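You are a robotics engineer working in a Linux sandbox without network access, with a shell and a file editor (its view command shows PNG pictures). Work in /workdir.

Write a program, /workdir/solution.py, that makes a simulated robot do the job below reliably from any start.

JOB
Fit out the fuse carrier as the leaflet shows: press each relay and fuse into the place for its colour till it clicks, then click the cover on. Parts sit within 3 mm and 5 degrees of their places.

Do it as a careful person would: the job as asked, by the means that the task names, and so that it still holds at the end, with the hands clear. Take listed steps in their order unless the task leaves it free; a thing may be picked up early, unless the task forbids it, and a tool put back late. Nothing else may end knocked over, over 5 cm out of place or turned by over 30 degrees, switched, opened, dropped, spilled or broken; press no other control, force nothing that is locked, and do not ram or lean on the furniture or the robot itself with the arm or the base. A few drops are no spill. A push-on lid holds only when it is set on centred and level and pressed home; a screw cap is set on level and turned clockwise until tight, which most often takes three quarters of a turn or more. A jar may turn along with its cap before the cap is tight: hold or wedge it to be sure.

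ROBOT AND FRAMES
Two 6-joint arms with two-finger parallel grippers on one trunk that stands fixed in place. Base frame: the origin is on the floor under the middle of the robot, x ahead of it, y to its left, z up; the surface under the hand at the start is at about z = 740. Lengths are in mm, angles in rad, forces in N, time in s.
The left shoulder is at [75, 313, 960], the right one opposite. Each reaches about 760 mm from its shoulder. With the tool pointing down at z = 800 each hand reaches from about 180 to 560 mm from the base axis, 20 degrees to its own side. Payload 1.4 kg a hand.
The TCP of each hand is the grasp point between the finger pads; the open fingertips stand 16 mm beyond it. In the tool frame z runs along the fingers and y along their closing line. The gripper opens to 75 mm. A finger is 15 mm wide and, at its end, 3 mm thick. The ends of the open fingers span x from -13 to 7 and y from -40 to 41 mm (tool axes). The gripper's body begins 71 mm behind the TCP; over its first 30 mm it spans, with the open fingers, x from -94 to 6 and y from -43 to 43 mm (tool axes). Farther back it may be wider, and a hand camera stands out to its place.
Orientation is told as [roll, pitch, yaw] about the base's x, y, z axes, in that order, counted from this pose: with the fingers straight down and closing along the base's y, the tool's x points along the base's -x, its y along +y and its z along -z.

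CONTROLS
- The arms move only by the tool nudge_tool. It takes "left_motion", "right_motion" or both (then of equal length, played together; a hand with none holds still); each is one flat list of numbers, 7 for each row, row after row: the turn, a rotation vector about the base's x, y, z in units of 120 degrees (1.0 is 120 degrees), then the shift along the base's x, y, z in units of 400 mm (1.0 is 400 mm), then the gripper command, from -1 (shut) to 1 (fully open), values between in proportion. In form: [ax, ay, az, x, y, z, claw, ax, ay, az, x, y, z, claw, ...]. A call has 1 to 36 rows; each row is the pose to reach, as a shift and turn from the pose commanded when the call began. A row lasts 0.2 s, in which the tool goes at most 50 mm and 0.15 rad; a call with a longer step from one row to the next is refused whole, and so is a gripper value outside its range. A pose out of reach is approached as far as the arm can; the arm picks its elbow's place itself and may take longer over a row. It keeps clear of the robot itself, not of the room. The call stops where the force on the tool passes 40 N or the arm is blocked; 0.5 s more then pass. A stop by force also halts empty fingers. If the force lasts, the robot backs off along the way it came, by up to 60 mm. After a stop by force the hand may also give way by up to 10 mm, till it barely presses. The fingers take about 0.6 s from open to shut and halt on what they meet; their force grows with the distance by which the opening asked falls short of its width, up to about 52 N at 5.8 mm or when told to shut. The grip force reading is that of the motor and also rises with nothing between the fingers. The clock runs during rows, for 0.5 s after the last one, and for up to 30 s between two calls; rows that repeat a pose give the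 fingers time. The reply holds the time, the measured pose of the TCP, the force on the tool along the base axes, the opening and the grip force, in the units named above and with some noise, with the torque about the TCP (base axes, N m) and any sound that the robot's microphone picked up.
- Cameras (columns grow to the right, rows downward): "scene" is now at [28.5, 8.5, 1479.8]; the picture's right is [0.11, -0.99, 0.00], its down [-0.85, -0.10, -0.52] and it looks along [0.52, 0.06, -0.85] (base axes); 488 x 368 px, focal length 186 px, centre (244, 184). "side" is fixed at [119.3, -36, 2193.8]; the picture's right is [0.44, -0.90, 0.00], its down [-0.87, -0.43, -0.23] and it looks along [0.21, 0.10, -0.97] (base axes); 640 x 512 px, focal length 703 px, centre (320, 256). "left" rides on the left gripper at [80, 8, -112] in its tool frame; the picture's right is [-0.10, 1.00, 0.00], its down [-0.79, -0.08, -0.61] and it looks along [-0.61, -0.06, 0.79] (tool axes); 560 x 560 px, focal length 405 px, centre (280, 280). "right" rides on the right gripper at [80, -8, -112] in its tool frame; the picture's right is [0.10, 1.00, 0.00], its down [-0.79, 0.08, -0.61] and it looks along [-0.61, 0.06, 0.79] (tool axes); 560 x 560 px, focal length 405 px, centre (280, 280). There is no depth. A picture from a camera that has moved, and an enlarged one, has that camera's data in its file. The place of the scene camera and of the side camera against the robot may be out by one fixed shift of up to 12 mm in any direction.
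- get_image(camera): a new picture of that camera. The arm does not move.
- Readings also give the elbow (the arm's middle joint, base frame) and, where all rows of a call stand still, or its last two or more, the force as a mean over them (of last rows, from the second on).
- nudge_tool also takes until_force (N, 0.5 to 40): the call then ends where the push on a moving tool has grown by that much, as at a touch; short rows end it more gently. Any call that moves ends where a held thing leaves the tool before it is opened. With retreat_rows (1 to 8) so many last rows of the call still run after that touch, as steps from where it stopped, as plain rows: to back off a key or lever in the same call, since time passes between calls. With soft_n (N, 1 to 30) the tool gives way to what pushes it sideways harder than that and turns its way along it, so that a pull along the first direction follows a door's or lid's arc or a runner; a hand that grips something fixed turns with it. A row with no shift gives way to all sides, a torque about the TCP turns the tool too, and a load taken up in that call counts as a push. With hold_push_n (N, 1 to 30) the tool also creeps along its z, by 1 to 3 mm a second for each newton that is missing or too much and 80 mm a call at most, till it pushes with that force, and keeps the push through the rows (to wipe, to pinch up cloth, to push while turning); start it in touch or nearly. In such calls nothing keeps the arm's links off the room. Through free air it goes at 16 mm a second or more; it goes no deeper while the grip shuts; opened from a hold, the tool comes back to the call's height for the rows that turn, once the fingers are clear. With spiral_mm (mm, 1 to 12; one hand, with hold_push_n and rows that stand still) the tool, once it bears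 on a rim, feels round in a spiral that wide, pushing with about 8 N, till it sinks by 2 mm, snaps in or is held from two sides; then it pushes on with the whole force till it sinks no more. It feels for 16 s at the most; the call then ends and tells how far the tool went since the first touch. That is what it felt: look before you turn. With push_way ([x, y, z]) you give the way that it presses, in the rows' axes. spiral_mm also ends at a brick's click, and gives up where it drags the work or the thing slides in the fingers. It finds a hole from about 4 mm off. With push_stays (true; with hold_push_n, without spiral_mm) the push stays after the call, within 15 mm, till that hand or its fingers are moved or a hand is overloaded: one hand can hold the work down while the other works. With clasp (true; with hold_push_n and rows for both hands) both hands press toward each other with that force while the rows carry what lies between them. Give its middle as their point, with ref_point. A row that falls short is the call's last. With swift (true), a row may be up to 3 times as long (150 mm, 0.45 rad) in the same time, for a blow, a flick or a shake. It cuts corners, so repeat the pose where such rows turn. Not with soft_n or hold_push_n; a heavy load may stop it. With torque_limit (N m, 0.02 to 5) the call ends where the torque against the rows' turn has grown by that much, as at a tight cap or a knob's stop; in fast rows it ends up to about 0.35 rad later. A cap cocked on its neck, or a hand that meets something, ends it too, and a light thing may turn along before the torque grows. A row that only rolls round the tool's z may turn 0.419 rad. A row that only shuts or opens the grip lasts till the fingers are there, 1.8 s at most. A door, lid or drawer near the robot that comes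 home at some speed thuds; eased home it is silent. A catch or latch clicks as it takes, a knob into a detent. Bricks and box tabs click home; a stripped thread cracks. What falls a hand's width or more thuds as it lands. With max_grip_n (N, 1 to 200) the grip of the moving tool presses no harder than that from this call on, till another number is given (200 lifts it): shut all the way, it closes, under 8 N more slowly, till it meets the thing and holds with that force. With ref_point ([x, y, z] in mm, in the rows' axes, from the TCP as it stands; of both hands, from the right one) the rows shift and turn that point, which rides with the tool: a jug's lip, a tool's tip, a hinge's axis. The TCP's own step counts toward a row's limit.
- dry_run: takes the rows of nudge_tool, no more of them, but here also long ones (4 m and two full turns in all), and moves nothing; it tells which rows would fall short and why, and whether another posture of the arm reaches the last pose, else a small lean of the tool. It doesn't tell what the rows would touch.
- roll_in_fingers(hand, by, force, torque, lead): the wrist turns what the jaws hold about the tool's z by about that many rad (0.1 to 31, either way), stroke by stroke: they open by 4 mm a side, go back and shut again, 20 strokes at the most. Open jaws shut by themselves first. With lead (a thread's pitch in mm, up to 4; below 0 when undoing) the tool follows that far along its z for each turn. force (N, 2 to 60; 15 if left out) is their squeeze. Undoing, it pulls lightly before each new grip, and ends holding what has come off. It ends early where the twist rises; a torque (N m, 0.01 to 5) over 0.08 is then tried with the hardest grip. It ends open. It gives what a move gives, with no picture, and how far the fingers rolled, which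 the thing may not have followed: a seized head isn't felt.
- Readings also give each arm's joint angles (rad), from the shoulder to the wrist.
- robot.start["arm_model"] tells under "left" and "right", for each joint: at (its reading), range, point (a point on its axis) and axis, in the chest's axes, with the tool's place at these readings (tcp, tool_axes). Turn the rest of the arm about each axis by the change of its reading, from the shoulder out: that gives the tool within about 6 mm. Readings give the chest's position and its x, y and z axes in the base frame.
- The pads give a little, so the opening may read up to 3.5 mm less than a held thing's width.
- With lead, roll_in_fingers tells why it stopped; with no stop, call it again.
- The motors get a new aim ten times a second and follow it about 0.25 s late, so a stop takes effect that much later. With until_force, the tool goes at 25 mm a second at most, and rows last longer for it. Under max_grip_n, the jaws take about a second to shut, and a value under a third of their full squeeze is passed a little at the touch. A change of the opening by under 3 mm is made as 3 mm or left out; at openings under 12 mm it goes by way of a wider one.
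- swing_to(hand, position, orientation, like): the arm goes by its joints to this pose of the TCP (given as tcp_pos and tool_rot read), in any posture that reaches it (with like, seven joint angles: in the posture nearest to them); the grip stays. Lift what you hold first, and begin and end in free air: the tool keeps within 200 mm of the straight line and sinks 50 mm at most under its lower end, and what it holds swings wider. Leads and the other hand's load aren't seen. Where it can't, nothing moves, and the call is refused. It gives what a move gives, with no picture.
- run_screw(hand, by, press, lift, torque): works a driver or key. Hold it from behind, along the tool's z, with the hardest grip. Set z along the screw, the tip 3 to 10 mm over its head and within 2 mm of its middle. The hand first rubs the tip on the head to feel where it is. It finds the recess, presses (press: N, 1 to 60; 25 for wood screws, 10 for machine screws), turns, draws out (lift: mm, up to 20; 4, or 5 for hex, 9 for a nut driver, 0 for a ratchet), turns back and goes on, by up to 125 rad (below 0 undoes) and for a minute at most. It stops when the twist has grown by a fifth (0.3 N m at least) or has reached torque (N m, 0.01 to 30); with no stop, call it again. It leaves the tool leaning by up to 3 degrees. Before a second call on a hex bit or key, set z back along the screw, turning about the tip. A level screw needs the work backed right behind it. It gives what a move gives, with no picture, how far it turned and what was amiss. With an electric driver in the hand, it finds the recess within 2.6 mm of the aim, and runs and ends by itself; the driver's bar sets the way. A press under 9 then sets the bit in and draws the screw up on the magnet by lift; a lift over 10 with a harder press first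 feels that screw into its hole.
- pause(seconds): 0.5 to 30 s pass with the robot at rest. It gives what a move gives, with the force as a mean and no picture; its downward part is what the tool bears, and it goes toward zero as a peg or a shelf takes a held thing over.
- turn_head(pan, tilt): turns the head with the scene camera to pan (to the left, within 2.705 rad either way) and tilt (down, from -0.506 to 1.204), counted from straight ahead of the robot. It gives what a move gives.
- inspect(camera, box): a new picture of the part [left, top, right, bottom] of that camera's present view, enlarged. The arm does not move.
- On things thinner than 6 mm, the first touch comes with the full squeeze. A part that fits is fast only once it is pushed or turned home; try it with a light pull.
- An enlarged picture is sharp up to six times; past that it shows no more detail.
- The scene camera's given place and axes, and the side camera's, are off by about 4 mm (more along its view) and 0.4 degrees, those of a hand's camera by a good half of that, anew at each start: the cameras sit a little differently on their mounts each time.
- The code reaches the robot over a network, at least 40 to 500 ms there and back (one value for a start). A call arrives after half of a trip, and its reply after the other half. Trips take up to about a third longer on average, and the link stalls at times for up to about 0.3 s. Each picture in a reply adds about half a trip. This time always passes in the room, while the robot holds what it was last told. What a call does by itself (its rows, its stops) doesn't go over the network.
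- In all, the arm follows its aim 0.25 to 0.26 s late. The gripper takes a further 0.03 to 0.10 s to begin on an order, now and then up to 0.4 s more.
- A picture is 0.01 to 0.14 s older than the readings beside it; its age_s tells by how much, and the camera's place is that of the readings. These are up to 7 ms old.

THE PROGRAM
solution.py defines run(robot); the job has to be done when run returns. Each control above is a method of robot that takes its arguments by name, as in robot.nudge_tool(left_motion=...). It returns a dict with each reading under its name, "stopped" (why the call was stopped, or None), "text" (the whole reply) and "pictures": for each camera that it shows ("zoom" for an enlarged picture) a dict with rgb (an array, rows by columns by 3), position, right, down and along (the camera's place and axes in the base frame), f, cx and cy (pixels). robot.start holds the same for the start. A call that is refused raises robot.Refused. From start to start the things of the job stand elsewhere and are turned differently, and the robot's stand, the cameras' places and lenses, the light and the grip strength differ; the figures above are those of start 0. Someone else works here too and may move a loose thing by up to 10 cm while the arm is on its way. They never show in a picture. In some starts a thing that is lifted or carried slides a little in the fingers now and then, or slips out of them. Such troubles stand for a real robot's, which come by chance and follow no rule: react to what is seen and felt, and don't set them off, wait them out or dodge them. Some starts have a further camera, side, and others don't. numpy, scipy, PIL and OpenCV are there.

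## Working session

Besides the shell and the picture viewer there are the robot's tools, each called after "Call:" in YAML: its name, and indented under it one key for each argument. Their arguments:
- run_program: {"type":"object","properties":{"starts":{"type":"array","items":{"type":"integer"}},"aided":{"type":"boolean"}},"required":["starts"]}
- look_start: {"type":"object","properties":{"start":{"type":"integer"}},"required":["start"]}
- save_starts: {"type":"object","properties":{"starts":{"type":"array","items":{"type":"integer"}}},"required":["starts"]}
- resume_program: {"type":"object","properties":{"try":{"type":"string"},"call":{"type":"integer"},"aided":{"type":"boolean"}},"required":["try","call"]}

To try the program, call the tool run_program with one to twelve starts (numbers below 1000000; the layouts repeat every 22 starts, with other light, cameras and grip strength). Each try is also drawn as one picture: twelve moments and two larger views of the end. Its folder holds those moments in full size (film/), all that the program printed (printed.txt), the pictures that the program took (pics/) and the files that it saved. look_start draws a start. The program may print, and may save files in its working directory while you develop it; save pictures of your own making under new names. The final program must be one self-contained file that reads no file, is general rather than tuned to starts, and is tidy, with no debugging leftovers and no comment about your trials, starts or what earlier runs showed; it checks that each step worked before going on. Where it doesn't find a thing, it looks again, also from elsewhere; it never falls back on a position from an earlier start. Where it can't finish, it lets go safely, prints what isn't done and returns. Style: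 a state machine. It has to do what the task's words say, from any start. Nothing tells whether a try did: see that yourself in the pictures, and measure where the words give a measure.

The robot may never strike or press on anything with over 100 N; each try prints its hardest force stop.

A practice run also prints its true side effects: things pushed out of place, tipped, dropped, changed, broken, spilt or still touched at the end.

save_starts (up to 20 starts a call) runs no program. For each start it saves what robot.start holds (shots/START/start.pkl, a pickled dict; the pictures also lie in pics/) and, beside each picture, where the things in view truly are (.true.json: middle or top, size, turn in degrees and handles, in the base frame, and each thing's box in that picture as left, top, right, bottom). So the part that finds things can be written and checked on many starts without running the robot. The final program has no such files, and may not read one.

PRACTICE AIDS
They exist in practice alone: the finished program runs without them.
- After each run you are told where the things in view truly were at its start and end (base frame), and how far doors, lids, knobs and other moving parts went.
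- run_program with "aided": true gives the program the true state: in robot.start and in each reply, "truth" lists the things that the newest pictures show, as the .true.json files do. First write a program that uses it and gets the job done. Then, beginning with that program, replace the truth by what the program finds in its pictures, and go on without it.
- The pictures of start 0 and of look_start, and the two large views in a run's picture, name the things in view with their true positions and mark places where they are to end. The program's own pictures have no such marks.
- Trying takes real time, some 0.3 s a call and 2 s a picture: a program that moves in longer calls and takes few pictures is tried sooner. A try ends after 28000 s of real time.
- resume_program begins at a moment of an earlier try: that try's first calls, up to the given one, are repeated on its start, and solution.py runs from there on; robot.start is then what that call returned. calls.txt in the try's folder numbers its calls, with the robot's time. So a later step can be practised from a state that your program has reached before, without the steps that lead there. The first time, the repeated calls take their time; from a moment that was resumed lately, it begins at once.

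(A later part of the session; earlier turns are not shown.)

```bash
cd /workdir && wc -l src/*.py && cat build.py && cat src/a_geometry.py src/b_kinematics.py
```

```text
   173 src/a_geometry.py
    67 src/b_kinematics.py
   142 src/c_vision.py
   138 src/d_carrier.py
    71 src/e_shapes.py
   173 src/f_sight.py
    52 src/g_hand.py
   292 src/h_robot.py
    49 src/i_calibration.py
   214 src/j_scene.py
   324 src/k_planner.py
   523 src/l_job.py
  2218 total
"""build.py [exp.py] : concatenates src into solution.py (final if no argument) and dev/full.py"""
import glob,sys,re
src='\n\n'.join(open(f).read() for f in sorted(glob.glob('/workdir/src/*.py')))
open('/workdir/dev/full.py','w').write(src)
if len(sys.argv)>1 and sys.argv[1]=='lib': sys.exit()
if len(sys.argv)>1:
    src+='\n\n'+open('/workdir/dev/harness.py').read().replace('SNAP',open('/workdir/dev/snap.py').read())+'\n\n'+''.join(open(f).read() for f in sys.argv[1:])
else:
    src=''.join(l for l in src.splitlines(True) if not l.rstrip().endswith('# DEV') and not l.lstrip().startswith('trace('))
    src=re.sub(r'\n{4,}','\n\n\n',src)
compile(src,'solution.py','exec')
open('/workdir/solution.py','w').write(src)
"""Fit out a fuse carrier with two arms: relays, then fuses, then the cover.

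The print on the carrier serves as the target on which both arms and the head
camera are calibrated. A part that lies on its side is picked up by one hand
and taken over from its top by the other, which sets it into its place under
the eye of its own camera and presses it home.

Lengths are in mm and angles in rad. A pose is a 4 x 4 matrix.
"""
import itertools
from dataclasses import dataclass, replace
from enum import Enum, auto

import cv2
import numpy as np
from scipy.optimize import least_squares
from scipy.spatial import ConvexHull
from scipy.spatial.distance import cdist
from scipy.spatial.transform import Rotation

# ---------------------------------------------------------------- geometry

EX, EY, EZ = np.eye(3)
DEG = np.pi / 180


def unit(v):
    return v / np.maximum(np.linalg.norm(v, axis=-1, keepdims=True), 1e-12)


def length(v):
    return np.linalg.norm(v, axis=-1)


def pose(rotation=np.eye(3), position=(0, 0, 0)):
    rotation, position = np.asarray(rotation), np.asarray(position)
    out = np.zeros(np.broadcast_shapes(rotation.shape[:-2], position.shape[:-1]) + (4, 4))
    out[..., :3, :3], out[..., :3, 3], out[..., 3, 3] = rotation, position, 1
    return out


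def shift(position):
    return pose(position=position)


def turn(axis, angle):
    """The pose that is turned about coordinate axis 0, 1 or 2."""
    out = np.tile(np.eye(4), np.shape(angle) + (1, 1))
    a, b = (axis + 1) % 3, (axis + 2) % 3
    out[..., a, a] = out[..., b, b] = np.cos(angle)
    out[..., b, a] = np.sin(angle)
    out[..., a, b] = -out[..., b, a]
    return out


def inverse(frame):
    back = np.swapaxes(frame[..., :3, :3], -1, -2)
    return pose(back, -(back @ frame[..., :3, 3:])[..., 0])


def place(frame, points):
    """Points given in a frame, as seen from outside of it."""
    points = np.asarray(points, float)
    offset = frame[..., :3, 3] if points.ndim == 1 else frame[..., None, :3, 3]
    return points @ np.swapaxes(frame[..., :3, :3], -1, -2) + offset


def from_twist(twist):
    """The pose for a shift and a rotation vector."""
    twist = np.asarray(twist, float)
    return pose(Rotation.from_rotvec(twist[..., 3:]).as_matrix(), twist[..., :3])


def to_twist(frame):
    return np.concatenate([frame[..., :3, 3], Rotation.from_matrix(frame[..., :3, :3]).as_rotvec()], -1)


def offset_between(start, end):
    """The shift and turn from one pose to another, in the outer axes."""
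    return to_twist(pose(end[..., :3, :3] @ np.swapaxes(start[..., :3, :3], -1, -2),
                         end[..., :3, 3] - start[..., :3, 3]))


def moved(frame, offset):
    """A pose shifted and turned about its own origin, in the outer axes."""
    step = from_twist(offset)
    return pose(step[..., :3, :3] @ frame[..., :3, :3], step[..., :3, 3] + frame[..., :3, 3])


def heading(direction):
    return np.arctan2(direction[..., 1], direction[..., 0])


def grid(*values):
    """All combinations of the given values, one array for each argument."""
    return [g.ravel() for g in np.meshgrid(*values, indexing="ij")]


def vectors(x=0.0, y=0.0, z=0.0):
    return np.stack(np.broadcast_arrays(x, y, z), -1).astype(float)


def corners(xs, ys, zs):
    return vectors(*grid(xs, ys, zs))


CUBE = corners((-1, 1), (-1, 1), (-1, 1))
COMPASS = unit(np.delete(corners((-1, 0, 1), (-1, 0, 1), (-1, 0, 1)), 13, axis=0))


@dataclass
class Solid:
    """A convex body: its corners, and the planes that bound it."""
    corners: np.ndarray
    normals: np.ndarray
    levels: np.ndarray

    @staticmethod
    def around(points):
        hull = ConvexHull(points)
        normals = unit(np.unique(np.vstack([hull.equations[:, :3], COMPASS]).round(4) + 0.0, axis=0))
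        return Solid(points[hull.vertices], normals, (points @ normals.T).max(0))

    @staticmethod
    def block(half_x, half_y, low, high):
        return Solid.around(corners((-half_x, half_x), (-half_y, half_y), (low, high)))

    def at(self, frame):
        normals = self.normals @ frame[:3, :3].T
        return Solid(place(frame, self.corners), normals, self.levels + normals @ frame[:3, 3])

    def grown(self, margin):
        outward = np.sign(self.corners - self.corners.mean(0))
        return Solid(self.corners + margin * outward, self.normals, self.levels + margin)

    def distance(self, points):
        """Signed distance of points, a little short near edges."""
        return (points @ self.normals.T - self.levels).max(-1)

    def hides(self, points, eye, margin=0.0):
        """Whether the body, grown by a margin, lies between the eye and each point."""
        rates = (points - eye) @ self.normals.T + 1e-9
        times = (self.levels + margin - self.normals @ eye) / rates
        return np.where(rates < 0, times, 0).max(-1) < np.where(rates > 0, times, 1).min(-1)


def hidden_by(solids, points, eye, margin=1.0):
    hidden = np.zeros(points.shape[:-1], bool)
    for solid in solids:
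        hidden |= solid.hides(points, eye, margin)
    return hidden


def clearance(solids, points, most=40.0):
    """Distance of each point from the nearest body, up to a most."""
    flat = points.reshape(-1, 3)
    out = np.full(len(flat), float(most))
    low, high = flat.min(0, initial=np.inf), flat.max(0, initial=-np.inf)
    for solid in solids:
        start, end = solid.corners.min(0) - most, solid.corners.max(0) + most
        if (start < high).all() and (end > low).all():
            near = np.flatnonzero(flat[:, 2] < end[2])
            near = near[((flat[near] > start) & (flat[near] < end)).all(1)]
            out[near] = np.minimum(out[near], solid.distance(flat[near]))
    return out.reshape(points.shape[:-1])


class Setback(Exception):
    """A step has not worked; the state machine decides how to go on."""


def trace(*words):  # DEV
    pass  # DEV
# -------------------------------------------------------------- kinematics

UPPER_ARM, FOREARM, ELBOW_BEND = 264.0, 252.2, 0.2402
SHOULDER_OUT, WRIST = 20.0, 74.0
WRIST_TO_TCP = np.array([44.0, 0.0, 166.5])
STIFFNESS = np.array([80, 80, 80, 10, 10, 10]) * 1000.0   # N mm / rad
JOINT_LOW = np.array([-2.0, -1.0, ELBOW_BEND + 0.12, -1.52, -1.45, -2.03])
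JOINT_HIGH = np.array([2.0, 2.0, 2.85, 1.52, 1.45, 2.03])
POINTING_DOWN = turn(1, np.pi)


def link_frames(base, joints):
    """The frames at the six joints and, last, at the TCP."""
    q = np.moveaxis(np.asarray(joints), -1, 0)
    steps = [shift(base) @ turn(2, q[0]),
             shift(EX * SHOULDER_OUT) @ turn(1, q[1]),
             shift(EZ * UPPER_ARM) @ turn(1, q[2] - ELBOW_BEND),
             shift(EZ * FOREARM) @ turn(1, q[3] + ELBOW_BEND),
             shift(EZ * WRIST) @ turn(0, -q[4]),
             turn(2, q[5]),
             shift(WRIST_TO_TCP)]
    return list(itertools.accumulate(steps, np.matmul))


def forward(base, joints):
    return link_frames(base, joints)[-1]


def solve_joints(base, tool):
    """Joint angles for tool poses; the elbow lies below its range where a pose is too far."""
    wrist = place(tool, -WRIST_TO_TCP) - base
    azimuth = heading(wrist)
    local = turn(2, -azimuth) @ tool
    pitch = np.arctan2(local[..., 0, 2], local[..., 2, 2]) % (2 * np.pi)
    sway = np.arcsin(np.clip(local[..., 1, 2], -1, 1))
    roll = heading((turn(0, sway) @ turn(1, -pitch) @ local)[..., :3, 0])
    out = length(wrist[..., :2]) - SHOULDER_OUT - WRIST * np.sin(pitch)
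    up = wrist[..., 2] - WRIST * np.cos(pitch)
    cosine = (out ** 2 + up ** 2 - UPPER_ARM ** 2 - FOREARM ** 2) / (2 * UPPER_ARM * FOREARM)
    bend = np.arccos(np.clip(cosine, -1, 1)) - np.maximum(cosine - 1, 0)
    shoulder = np.arctan2(out, up) - np.arctan2(FOREARM * np.sin(bend), UPPER_ARM + FOREARM * np.cos(bend))
    elbow = bend + ELBOW_BEND
    return np.stack([azimuth, shoulder, elbow, pitch - shoulder - elbow, sway, roll], -1)


def joint_room(joints):
    """How far the nearest joint is from the end of its range."""
    return np.minimum(joints - JOINT_LOW, JOINT_HIGH - joints).min(-1)


def jacobian(base, joints, point):
    """Shift of a point on the tool and turn of the tool for each joint, 6 x 6."""
    frames = np.array(link_frames(base, joints)[:6])
    axes = np.einsum("nij,nj->ni", frames[:, :3, :3], [EZ, EY, EY, EY, -EX, EZ])
    return np.vstack([np.cross(axes, point - frames[:, :3, 3]).T, axes.T])


def gravity_load(base, joints):
    """Rough torque of the arm's own weight on each joint, as a share of its usual most."""
    frames = link_frames(base, joints)
    masses = [(1.2, 1, 132.0), (1.0, 2, 126.0), (0.45, 3, 37.0), (0.4, 4, 0.0), (0.6, 5, 70.0)]
    loads = []
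    for joint, (axis, most) in enumerate(zip([EZ, EY, EY, EY, -EX, EZ], [1, 1100, 600, 150, 50, 1])):
        lever = sum(mass * (place(frames[link], EZ * along) - frames[joint][..., :3, 3])
                    for mass, link, along in masses if link >= joint)
        loads.append((np.cross(lever, -EZ) * (frames[joint][..., :3, :3] @ axis)).sum(-1) / most)
    return np.stack(loads, -1)
```

```bash
cd /workdir && cat src/l_job.py
```

```text
# ------------------------------------------------------------------ the job

class State(Enum):
    FIND_CARRIER = auto()
    CALIBRATE = auto()
    READ_LEAFLET = auto()
    CHOOSE = auto()
    SEARCH = auto()
    APPROACH = auto()
    DRAG = auto()
    GRASP = auto()
    DECIDE = auto()
    HAND_OVER = auto()
    PUT_DOWN = auto()
    SET_IN = auto()
    PRESS = auto()
    CHECK = auto()
    PRESS_AGAIN = auto()
    RECOVER = auto()
    FINISH = auto()
    END = auto()


PARKED = np.array([1.2, -0.3, 1.9, 1.3, 0.0, 0.0])   # the left arm's joints; the right arm mirrors them
HEAD_POSES = [(0.0, 1.0), (0.45, 0.95), (-0.45, 0.95), (0.0, 0.75)]
PROBES = np.vstack([np.zeros((3, 3)), corners((-1.2, 1.2), (-1.2, 1.2), 0)])   # where a part is set down, in turn
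PUSHES = (18.0, 28.0, 36.0)   # N
MOST_SETBACKS, MOST_STATES = 14, 1200   # for one socket, and for the whole job


class Job:
    """The state machine. Each state is the method of the same name, which returns the next state."""

    def __init__(self, robot):
        self.rig = Rig(robot)
        self.scene = self.planner = None
        self.state = State.FIND_CARRIER
        self.head_turns = 0
        self.calibrated = False
        self.socket = None   # the place that is being filled
        self.thing = None    # the thing for it
        self.reach = None    # the hand's next planned pose on it
        self.seen = None     # the thing's pose as that hand's camera saw it
        self.early_setbacks = 0

    def run(self):
        for _ in range(MOST_STATES):
            trace("STATE", self.state.name, self.socket and self.socket.name)
            try:
                self.state = getattr(self, self.state.name.lower())()
            except Setback as setback:
                trace("SETBACK", setback)
                self.state = State.END if self.state is State.FINISH else State.RECOVER
            if self.state is State.END:
                break
        self.report()

    def report(self):
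        if not (self.scene and self.scene.sockets):
            print("Not done: the carrier or the leaflet could not be made out, so nothing is fitted.")
        elif undone := [socket.name for socket in self.scene.sockets if not socket.filled]:
            print("Not done:", ", ".join(undone))
        else:
            print("Done: all relays and fuses and the cover are home.")

    # Moving and looking

    @property
    def holder(self):
        return next((arm for arm in self.rig.arms if arm.part), None)

    def travel(self, arm, joints):
        if stopped := self.rig.follow(arm, self.planner.path(arm, joints) if self.planner else [joints]):
            raise Setback(stopped)

    def glide(self, arm, tool, **options):
        if stopped := self.rig.glide(arm, tool, **options):
            raise Setback(stopped)

    def park(self, arm):
        joints = PARKED * (np.sign(arm.base[1]), 1, 1, 1, 1, 1)
        if np.abs(arm.joints - joints).max() > 0.06:
            self.travel(arm, joints)
        if arm.adrift:
            self.rig.anchor(arm)

    def let_go(self, arm, gap=5.0):
        self.rig.set_opening(arm, min(arm.spread + 2 * gap, FULL_OPENING))
        arm.part = arm.hold = None

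    def blockers(self, camera):
        """The robot's own bulk, as far as it may hide things from a camera."""
        margin = 4.0 if self.calibrated else 30.0
        solids = [TRUNK[0].grown(margin)]
        for arm in self.rig.arms:
            solids += [s.grown(1.0) for s in arm.solids()[:5]] if arm.name == camera else [s.grown(margin) for s in arm.solids()]
        return solids

    def look_at(self, arm, shape, frame, border):
        return self.rig.look(arm.name, (place(frame, shape.corners)[:, None] + border * COMPASS).reshape(-1, 3))

    def turn_head(self):
        self.rig.turn_head(*HEAD_POSES[self.head_turns % len(HEAD_POSES)])
        self.head_turns += 1

    def survey(self):
        for arm in self.rig.arms:
            self.park(arm)
        self.scene.overview = self.rig.panorama(np.vstack([WORK_AREA, (950, 0, TABLE_HEIGHT + 270)]), zoom=4)
        self.scene.update(self.scene.overview, self.blockers("scene"))

    def align_head(self):
        """Correct the head camera's pose so that it sees the carrier where it is known to be."""
        carrier = self.scene.carrier
        view = self.rig.look("scene", place(carrier, corners((-170, 170), (-100, 100), 0)))
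        seated = [s.shape.body.at(carrier @ s.seat) for s in self.scene.sockets if s.filled]
        seen = fit_carrier(view, match_carrier(view, carrier, 30), spread_of(20, 0.01), seated)
        if seen is None:
            raise Setback("the head camera doesn't make out the carrier")
        self.rig.head_error = self.rig.head_error @ inverse(view.frame) @ carrier @ inverse(seen) @ view.frame

    def sight_carrier(self, arm):
        """The carrier's pose as this hand's camera sees it now."""
        view = self.rig.look(arm.name)
        blockers = self.blockers(arm.name) + self.scene.solids(opaque=True)[len(CARRIER_SOLIDS):]
        blockers += [piece.at(arm.tool @ arm.hold) for piece in arm.part.shape.opaque] if arm.part else []
        spread = spread_of(4, 0.01)
        seen = fit_carrier(view, self.scene.carrier, spread, blockers)
        if seen is None:
            seen = fit_carrier(view, match_carrier(view, self.scene.carrier, 12), spread, blockers)
        if seen is None:
            raise Setback("the hand's camera doesn't make out the carrier")
        return seen

    def check_hold(self, arm):
        """See that the hand still holds its part, and measure how it sits in the fingers."""
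        shape = arm.part.shape
        if not -5.0 < arm.width - arm.spread < 2.5:
            arm.part = arm.hold = None
            raise Setback("the part isn't in the fingers")
        view = self.look_at(arm, shape, arm.tool @ arm.hold, 8)
        tool = arm.tool
        patch = Patch(view, place(tool @ arm.hold, shape.middle), shape.radius + 8, arm.part.colour, self.blockers(arm.name), 220)
        spread = spread_of((3, 0.5, 3), (0.012, 0.05, 0.012), tool)
        fit = patch.refine(shape, tool @ arm.hold, spread, 2.0)
        if fit.support < 0.6:
            slides = [shift((x, 0, z + 8)) @ turn(1, angle * DEG) @ shift(-8 * EZ)
                      for x, z, angle in itertools.product((-3, 0, 3), (-3, 0, 3, 6), (-20, -10, 0, 10, 20))]
            starts = sorted((tool @ slide @ arm.hold for slide in slides), key=lambda f: -patch.judge(shape, f, 1.0).score)
            fit = max([fit] + [patch.refine(shape, start, spread, 2.0) for start in starts[:6]], key=lambda f: f.score)
        trace("  hold", arm.name, arm.width, fit.support, fit.fill, fit.shown, offset_between(arm.hold, inverse(tool) @ fit.frame) / [1, 1, 1, DEG, DEG, DEG])
        if fit.support < 0.3:
            raise Setback("the held part isn't made out")
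        arm.hold = inverse(tool) @ fit.frame

    def close_on(self, arm, thing, frame):
        """Shut the fingers on a thing at this pose, which centres and squares it between them."""
        hold = inverse(arm.tool) @ frame
        self.rig.set_opening(arm, 0.0)
        face = hold[:3, np.abs(hold[1, :3]).argmax()]
        middle = place(hold, thing.shape.middle)
        square = from_twist(np.r_[0, 0, 0, np.cross(face * np.sign(face[1]), EY)])
        arm.part, arm.hold = thing, shift(middle * (1, 0, 1)) @ square @ shift(-middle) @ hold
        if not -5.0 < arm.width - arm.spread < 2.5:
            arm.part = arm.hold = None
            raise Setback(f"the fingers shut to {arm.width:.0f} mm")

    def settle(self, arm, tool, tolerance, axis, tries=4):
        """Glide to a pose till the tool is within a tolerance of it, across an axis."""
        for _ in range(tries):
            self.glide(arm, tool)
            miss = place(arm.tool, FINGERTIP) - place(tool, FINGERTIP)
            trace("  settle", miss)
            if length(np.cross(miss, axis)) < tolerance and abs(miss @ axis) < 2.5 * tolerance:
                break

    def push_home(self, arm, tool, point):
        """Push straight down, harder each time, till the part clicks."""
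        for force in PUSHES:
            clicks = self.rig.clicks
            stopped = self.rig.push(arm, tool, point, force)
            trace("  push", force, self.rig.clicks - clicks, offset_between(tool, arm.tool) / [1, 1, 1, DEG, DEG, DEG], arm.force)
            self.socket.clicked |= self.rig.clicks > clicks
            if self.socket.clicked or stopped:
                break

    # The states

    def find_carrier(self):
        rig = self.rig
        for arm in rig.arms:
            self.park(arm)
        self.turn_head()
        rig.balance_on_table([rig.picture("scene")], TABLE_HEIGHT, [])
        for guess in carrier_guesses(rig.look("scene", corners((250, 800), (-480, 480), TABLE_HEIGHT)), TABLE_HEIGHT):
            view = rig.look("scene", place(guess, corners((-175, 175), (-105, 105), 0)))
            for half_turn in HALF_TURNS:
                seen = fit_carrier(view, match_carrier(view, guess @ half_turn, 40), spread_of(20, 0.02))
                if seen is not None:
                    self.scene = Scene(shift((*seen[:2, 3], TABLE_HEIGHT + CARRIER_HEIGHT)) @ turn(2, heading(seen[:3, 0])))
                    self.planner = Planner(rig, self.scene)
                    self.align_head()
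                    self.survey()
                    return State.CALIBRATE
        raise Setback("the carrier isn't in sight")

    def calibrate(self):
        rig, scene = self.rig, self.scene
        calibration = Calibration(rig.arms, scene.carrier)
        for arm in rig.arms:
            rig.set_opening(arm, FULL_OPENING)
            views, postures, sightings = [], [], calibration.sightings[arm.name]

            def liking(joints, sights):
                if len(sightings) < 2:
                    return -3 * sights[:, 2] - abs(joints[:, 5] - (0.7, -0.7, 0.0)[len(views) % 3])
                return cdist(joints * (1, 1, 1, 1, 1.5, 0.7), np.array(postures) * (1, 1, 1, 1, 1.5, 0.7)).min(1) - 1.5 * sights[:, 2]

            while len(sightings) < 12:
                joints = self.planner.vantage(arm, calibration.carrier[:3, 3], (300, 380) if len(sightings) < 2 else (190, 300), liking)
                if joints is None or len(views) > 24:
                    raise Setback("too few views of the carrier")
                self.travel(arm, joints)
                view = rig.look(arm.name)
                views.append(view)
                postures.append(joints)
                guess = match_carrier(view, calibration.carrier, 60 if len(sightings) < 3 else 20)
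                seen = fit_carrier(view, guess, spread_of(30, 0.2))
                if seen is not None:
                    calibration.add(arm, view, seen)
                    calibration.solve()
            tips = find_fingertips([view.rgb for view in views], views[0], arm.drawn_mount, arm.width)
            if tips is not None:
                trace("tips", place(arm.drawn_mount, tips), place(arm.mount, tips))
                calibration.fingertips[arm.name] = tips
            rig.balance_on_table(views[3:], scene.table, scene.solids())
            self.park(arm)
        calibration.solve()
        trace("calibrated", calibration.carrier[:3, 3], [(a.errors[0] / DEG, a.errors[3, :3]) for a in rig.arms])
        self.calibration = calibration  # DEV
        scene.carrier_moved(calibration.carrier)
        self.align_head()
        self.calibrated = True
        return State.READ_LEAFLET

    def read_leaflet(self):
        scene = self.scene
        for leaflet in scene.all_of(LEAFLET):
            view = self.rig.look("scene", place(leaflet.frame @ PLAN_ON_LEAFLET, 1.5 * PLAN.corners))
            if colours := read_plan(view, leaflet.frame):
                scene.sockets = [Socket(f"K{k + 1}", RELAY, colours[k], shift(spot), 0) for k, spot in enumerate(RELAY_PLACES)]
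                scene.sockets += [Socket(f"F{k + 1}", FUSE, colours[len(RELAY_PLACES) + k], shift(spot), 1 + k // 4)
                                  for k, spot in enumerate(FUSE_PLACES)]
                scene.sockets.append(Socket("cover", COVER, "dark", shift(COVER_SEAT * EZ), 3))
                return State.CHOOSE
        self.turn_head()
        self.align_head()
        self.survey()
        raise Setback("the leaflet can't be read")

    def choose(self):
        """Take the next empty place in the leaflet's order, and the thing for it that is easiest to get."""
        scene = self.scene
        empty = [socket for socket in scene.sockets if not socket.filled]
        if not empty:
            return State.FINISH
        self.survey()
        self.socket = socket = min(empty, key=lambda s: (s.step, s.setbacks // 4))
        things = scene.all_of(socket.shape, socket.colour)
        if not things:
            return State.SEARCH
        steps = self.planner.steps_to_go(socket)
        self.thing = min(things, key=lambda t: min(self.planner.pick(t, steps)[1], 9) + t.setbacks - 4 * t.support)
        return State.APPROACH

    def search(self):
        """Look with the hands' cameras where the head can't see."""
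        scene, socket = self.scene, self.socket
        spots = list(place(scene.carrier, [(-90, 85, -35), (90, 85, -35), (0, 0, 0), (-170, 0, -35), (170, 0, -35)]))
        spots += [thing.middle + 40 * EX for thing in scene.things if thing.shape in RACKS + [COVER]]
        spots += list(corners((220, 420, 620), (-550, -200, 200, 550), scene.table))
        for spot in spots:
            arm = min(self.rig.arms, key=lambda a: length(spot - a.base))
            self.park(self.rig.other(arm))
            joints = self.planner.vantage(arm, spot, (240, 380), lambda _, sights: -4 * sights[:, 2])
            if joints is not None:
                self.travel(arm, joints)
                scene.dismissed.clear()
                scene.discover(self.rig.look(arm.name), self.blockers(arm.name))
                if things := scene.all_of(socket.shape, socket.colour):
                    self.thing = things[0]
                    return State.APPROACH
        raise Setback(f"no {socket.colour} {socket.shape.name} is to be seen")

    def approach(self):
        """Bring a hand up to the thing and look at it from there, till plan and sight agree."""
        thing, scene, planner = self.thing, self.scene, self.planner
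        steps = planner.steps_to_go(self.socket)
        for _ in range(4):
            self.reach = reach = planner.pick(thing, steps)[0] or planner.drag(thing, steps)
            if reach is None:
                raise Setback("the thing is out of reach")
            arm, tool = reach.arm, thing.frame @ reach.grip
            trace("  reach", arm.name, thing.colour, thing.middle, reach.opening, Grips(thing.shape, reach.grip[None]).angle / DEG)
            self.park(self.rig.other(arm))
            arm.opening = reach.opening
            self.travel(arm, arm.joints_for(backed(tool)))
            view = self.look_at(arm, thing.shape, thing.frame, 22)
            fit = scene.examine(view, thing, self.blockers(arm.name))
            if fit is None:
                scene.things.remove(thing)
                scene.dismissed.clear()
                raise Setback("the thing isn't where it was")
            self.seen = min(fit.frame @ HALF_TURNS, key=lambda frame: length(offset_between(thing.frame, frame)[3:]))
            change = offset_between(tool, self.seen @ reach.grip)
            trace("  seen", fit.support, fit.fill, fit.shown, change / [1, 1, 1, DEG, DEG, DEG], place(self.seen, thing.shape.corners)[:, 2].min() - scene.table)
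            thing.frame = scene.settled(thing.shape, self.seen, view.eye)
            if length(change[:3]) < 7 and length(change[3:]) < 8 * DEG and joint_room(arm.joints_for(self.seen @ reach.grip)) > -0.06:
                return State.GRASP if reach.opening else State.DRAG
        raise Setback("the thing's pose stays unclear")

    def drag(self):
        arm, thing = self.reach.arm, self.thing
        start = self.seen @ self.reach.grip
        move = (self.reach.frame - thing.frame)[:3, 3] * (1, 1, 0)
        self.glide(arm, raised(start, 8))
        self.glide(arm, raised(start, -1), free=False)
        self.glide(arm, raised(shift(move) @ start, -1), free=False, pace=5.0, force=3.0)
        self.glide(arm, raised(arm.tool, STANDOFF))
        thing.frame = shift(move) @ thing.frame
        self.socket.setbacks += 0.5
        return State.CHOOSE

    def grasp(self):
        arm, thing = self.reach.arm, self.thing
        tool = self.seen @ self.reach.grip
        self.settle(arm, backed(tool, 12 if thing.shape is FUSE else 20), 1.2, tool[:3, 2])
        self.glide(arm, tool, free=False)
        for _ in range(2):
            if (tool - arm.tool)[:3, 3] @ tool[:3, 2] > 1.2:
                self.glide(arm, backed(tool, -1.0), free=False)
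        trace("  at grasp", offset_between(tool, arm.tool) / [1, 1, 1, DEG, DEG, DEG], arm.force)
        self.close_on(arm, thing, self.seen)
        self.scene.things.remove(thing)
        self.glide(arm, raised(backed(arm.tool, 5), 30))
        return State.DECIDE

    def decide(self):
        """With a thing in the hand: seat it, pass it to the other hand, or lay it down for a better grip."""
        arm, planner, socket = self.holder, self.planner, self.socket
        self.check_hold(arm)
        held, grips = Grips(socket.shape, inverse(arm.hold)[None]), GRIPS[socket.shape]
        (cost,), (seat,) = planner.seatings(arm, held, socket)
        trace("  held", held.axis, held.angle / DEG, held.bite, place(held.tools[0], FINGERTIP), cost)
        if np.isfinite(cost):
            self.reach = Reach(arm, held.tools[0], 0.0, seat)
            return State.SET_IN
        if held.from_side[0] and socket.shape is not COVER:
            own, wanted = (planner.seatings(a, grips, socket)[0] for a in (arm, self.rig.other(arm)))
            if np.isinf(np.minimum(own, wanted)[grips.axis != held.axis[0]]).all():
                wanted = np.where(abs(grips.angle + 0.15) < 0.3, 1 - grips.bite, np.inf)   # to stand it on the table
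            self.reach = planner.handover(arm, wanted)
            if self.reach:
                return State.HAND_OVER
        return State.PUT_DOWN

    def hand_over(self):
        giver, reach = self.holder, self.reach
        taker, part = reach.arm, giver.part
        self.park(taker)
        self.travel(giver, giver.joints_for(reach.frame @ inverse(giver.hold)))
        taker.opening = reach.opening
        self.travel(taker, taker.joints_for(backed(reach.frame @ reach.grip)))
        planned = giver.hold
        self.check_hold(giver)
        slide = offset_between(planned, giver.hold)
        if length(slide[:3]) > 4 or length(slide[3:]) > 8 * DEG:
            raise Setback("the part has slid in the fingers")
        frame = giver.tool @ giver.hold
        for distance in (19, 0):
            view = self.look_at(taker, part.shape, frame, 12)
            patch = Patch(view, place(frame, part.shape.middle), part.shape.radius + 12, part.colour, self.blockers(taker.name))
            spread = spread_of(3, 0.015)
            fit = max(patch.refine(part.shape, frame, spread, 4), patch.search(part.shape, [frame], spread, level=False), key=lambda f: f.score)
            trace("  taker sees", fit.support, fit.fill, fit.shown, offset_between(frame, fit.frame) / [1, 1, 1, DEG, DEG, DEG])
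            if fit.support < 0.35 or length((fit.frame - frame)[:3, 3]) > 12:
                raise Setback("the taking hand doesn't make out the part")
            frame = fit.frame
            tool = frame @ reach.grip
            self.settle(taker, backed(tool, distance), 1.2, tool[:3, 2], 3)
        self.close_on(taker, part, frame)
        self.let_go(giver)
        self.glide(giver, backed(giver.tool, 45))
        self.park(giver)
        return State.DECIDE

    def put_down(self):
        arm = self.holder
        thing = self.thing = arm.part
        frame = self.planner.put_down(arm, self.planner.steps_to_go(self.socket))
        self.park(self.rig.other(arm))
        self.travel(arm, arm.joints_for(raised(frame @ inverse(arm.hold), STANDOFF)))
        self.glide(arm, raised(frame @ inverse(arm.hold), 10))
        self.glide(arm, raised(frame @ inverse(arm.hold), -3), free=False, pace=3.0)
        trace("  laid", offset_between(frame, arm.tool @ arm.hold) / [1, 1, 1, DEG, DEG, DEG], frame[:3, 3])
        thing.frame = frame
        self.let_go(arm, 6.0)
        self.scene.things.append(thing)
        self.glide(arm, backed(arm.tool))
        self.socket.setbacks += 0.5
        return State.APPROACH

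    def set_in(self):
        """Bring the part over its place by sight and lower it till its blades or rim are in."""
        arm, shape = self.holder, self.socket.shape
        entry = -COVER_SEAT if shape is COVER else -shape.corners[:, 2].min()
        self.park(self.rig.other(arm))
        tool = self.scene.carrier @ self.reach.frame @ inverse(arm.hold)
        self.travel(arm, arm.joints_for(raised(tool, entry + (45 if shape is COVER else 36))))
        self.glide(arm, raised(tool, entry + 10))
        lead = np.zeros(3)
        for probe in PROBES:
            self.check_hold(arm)
            self.seen = self.sight_carrier(arm) @ self.reach.frame @ shift(probe)
            tool = self.seen @ inverse(arm.hold)
            self.settle(arm, raised(tool, entry + 4), 1.0, EZ, 3)
            clicks = self.rig.clicks
            self.glide(arm, raised(shift(lead) @ tool, entry - 2.5), free=False, pace=1.5)
            miss = (arm.tool @ arm.hold - self.seen)[:3, 3]
            trace("  landed", entry - miss[2], miss, arm.force)
            if length(miss[:2]) < 2.5 and miss[2] > entry - 2.5:
                self.rig.push(arm, raised(tool, entry - 4.5), self.seen[:3, 3], 5.0)
                miss = (arm.tool @ arm.hold - self.seen)[:3, 3]
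                trace("  borne", entry - miss[2], miss, arm.force)
            self.socket.clicked = self.rig.clicks > clicks
            if self.socket.clicked or miss[2] < entry - 2.5:
                return State.PRESS
            lead -= 0.5 * miss * (1, 1, 0)
            self.glide(arm, raised(tool, entry + 8))
        raise Setback("the part doesn't go in")

    def press(self):
        arm = self.holder
        self.push_home(arm, self.seen @ inverse(arm.hold), self.seen[:3, 3])
        self.let_go(arm, 4.0)
        self.glide(arm, backed(arm.tool))
        return State.CHECK

    def check(self):
        """See how the part sits in its place."""
        arm, socket, scene = self.reach.arm, self.socket, self.scene
        shape = socket.shape
        carrier = self.sight_carrier(arm)
        seat = carrier @ socket.seat
        view = self.look_at(arm, shape, seat, 14)
        others = [solid.at(carrier @ inverse(scene.carrier)) for solid in scene.solids(opaque=True)]
        patch = Patch(view, place(seat, shape.middle), shape.radius + 14, socket.colour, self.blockers(arm.name) + others)
        fit = max((patch.refine(shape, raised(seat, height), spread_of((0.5, 0.5, 3), 0.04), 2.0) for height in (0, 3, 6, 9)),
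                  key=lambda f: f.score)
        miss = offset_between(seat, fit.frame)
        trace("  sits", socket.name, socket.clicked, fit.support, fit.fill, fit.shown, miss / [1, 1, 1, DEG, DEG, DEG])
        if fit.support < 0.35:
            raise Setback("the part isn't in its place")
        if length(miss[:3]) < 2 and length(miss[3:]) < 4 * DEG and socket.clicked:
            socket.filled = True
            return State.CHOOSE
        self.seen = fit.frame
        return State.PRESS_AGAIN

    def press_again(self):
        """Press a part that stands in its place, but not home, with the shut fingertips."""
        socket = self.socket
        socket.setbacks += 1
        if socket.setbacks > MOST_SETBACKS:
            return State.FINISH
        thing = Thing(socket.shape, socket.colour, self.seen)
        self.reach = reach = self.planner.touch(thing, [self.seen], self.scene.obstacles())
        if reach is None:
            raise Setback("the part's top is out of reach")
        arm, tool = reach.arm, self.seen @ reach.grip
        self.park(self.rig.other(arm))
        arm.opening = 0.0
        self.travel(arm, arm.joints_for(raised(tool, STANDOFF)))
        self.settle(arm, raised(tool, 5), 1.0, EZ)
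        self.glide(arm, raised(tool, -2), free=False, pace=2.0)
        socket.clicked = False
        self.push_home(arm, tool, thing.middle)
        self.glide(arm, raised(tool, 20))
        self.rig.set_opening(arm, 50.0)
        return State.CHECK

    def recover(self):
        """After a setback: get the hands clear, and go on from what is then found."""
        if self.socket:
            self.socket.setbacks += 1
        else:
            self.early_setbacks += 1
        if self.thing:
            self.thing.setbacks += 1
        if (self.socket.setbacks if self.socket else 3 * self.early_setbacks) > MOST_SETBACKS:
            return State.FINISH
        if not self.calibrated:
            return State.FIND_CARRIER
        for arm in self.rig.arms:
            if arm.part and (self.rig.other(arm).part or arm.width < arm.spread - 5):
                self.let_go(arm)
            if not arm.part and self.planner.room(arm, arm.joints, arm.width, self.scene.obstacles() + self.rig.other(arm).solids()) < 25:
                self.rig.set_opening(arm, min(max(arm.opening, arm.width + 8), FULL_OPENING))
                self.glide(arm, backed(arm.tool))
        if self.holder:
            return State.DECIDE if self.thing.setbacks % 3 else State.PUT_DOWN
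        return State.CHOOSE if self.scene.sockets else State.READ_LEAFLET

    def finish(self):
        if self.holder:
            self.put_down()
        for arm in self.rig.arms:
            self.park(arm)
        return State.END


def run(robot):
    Job(robot).run()
```

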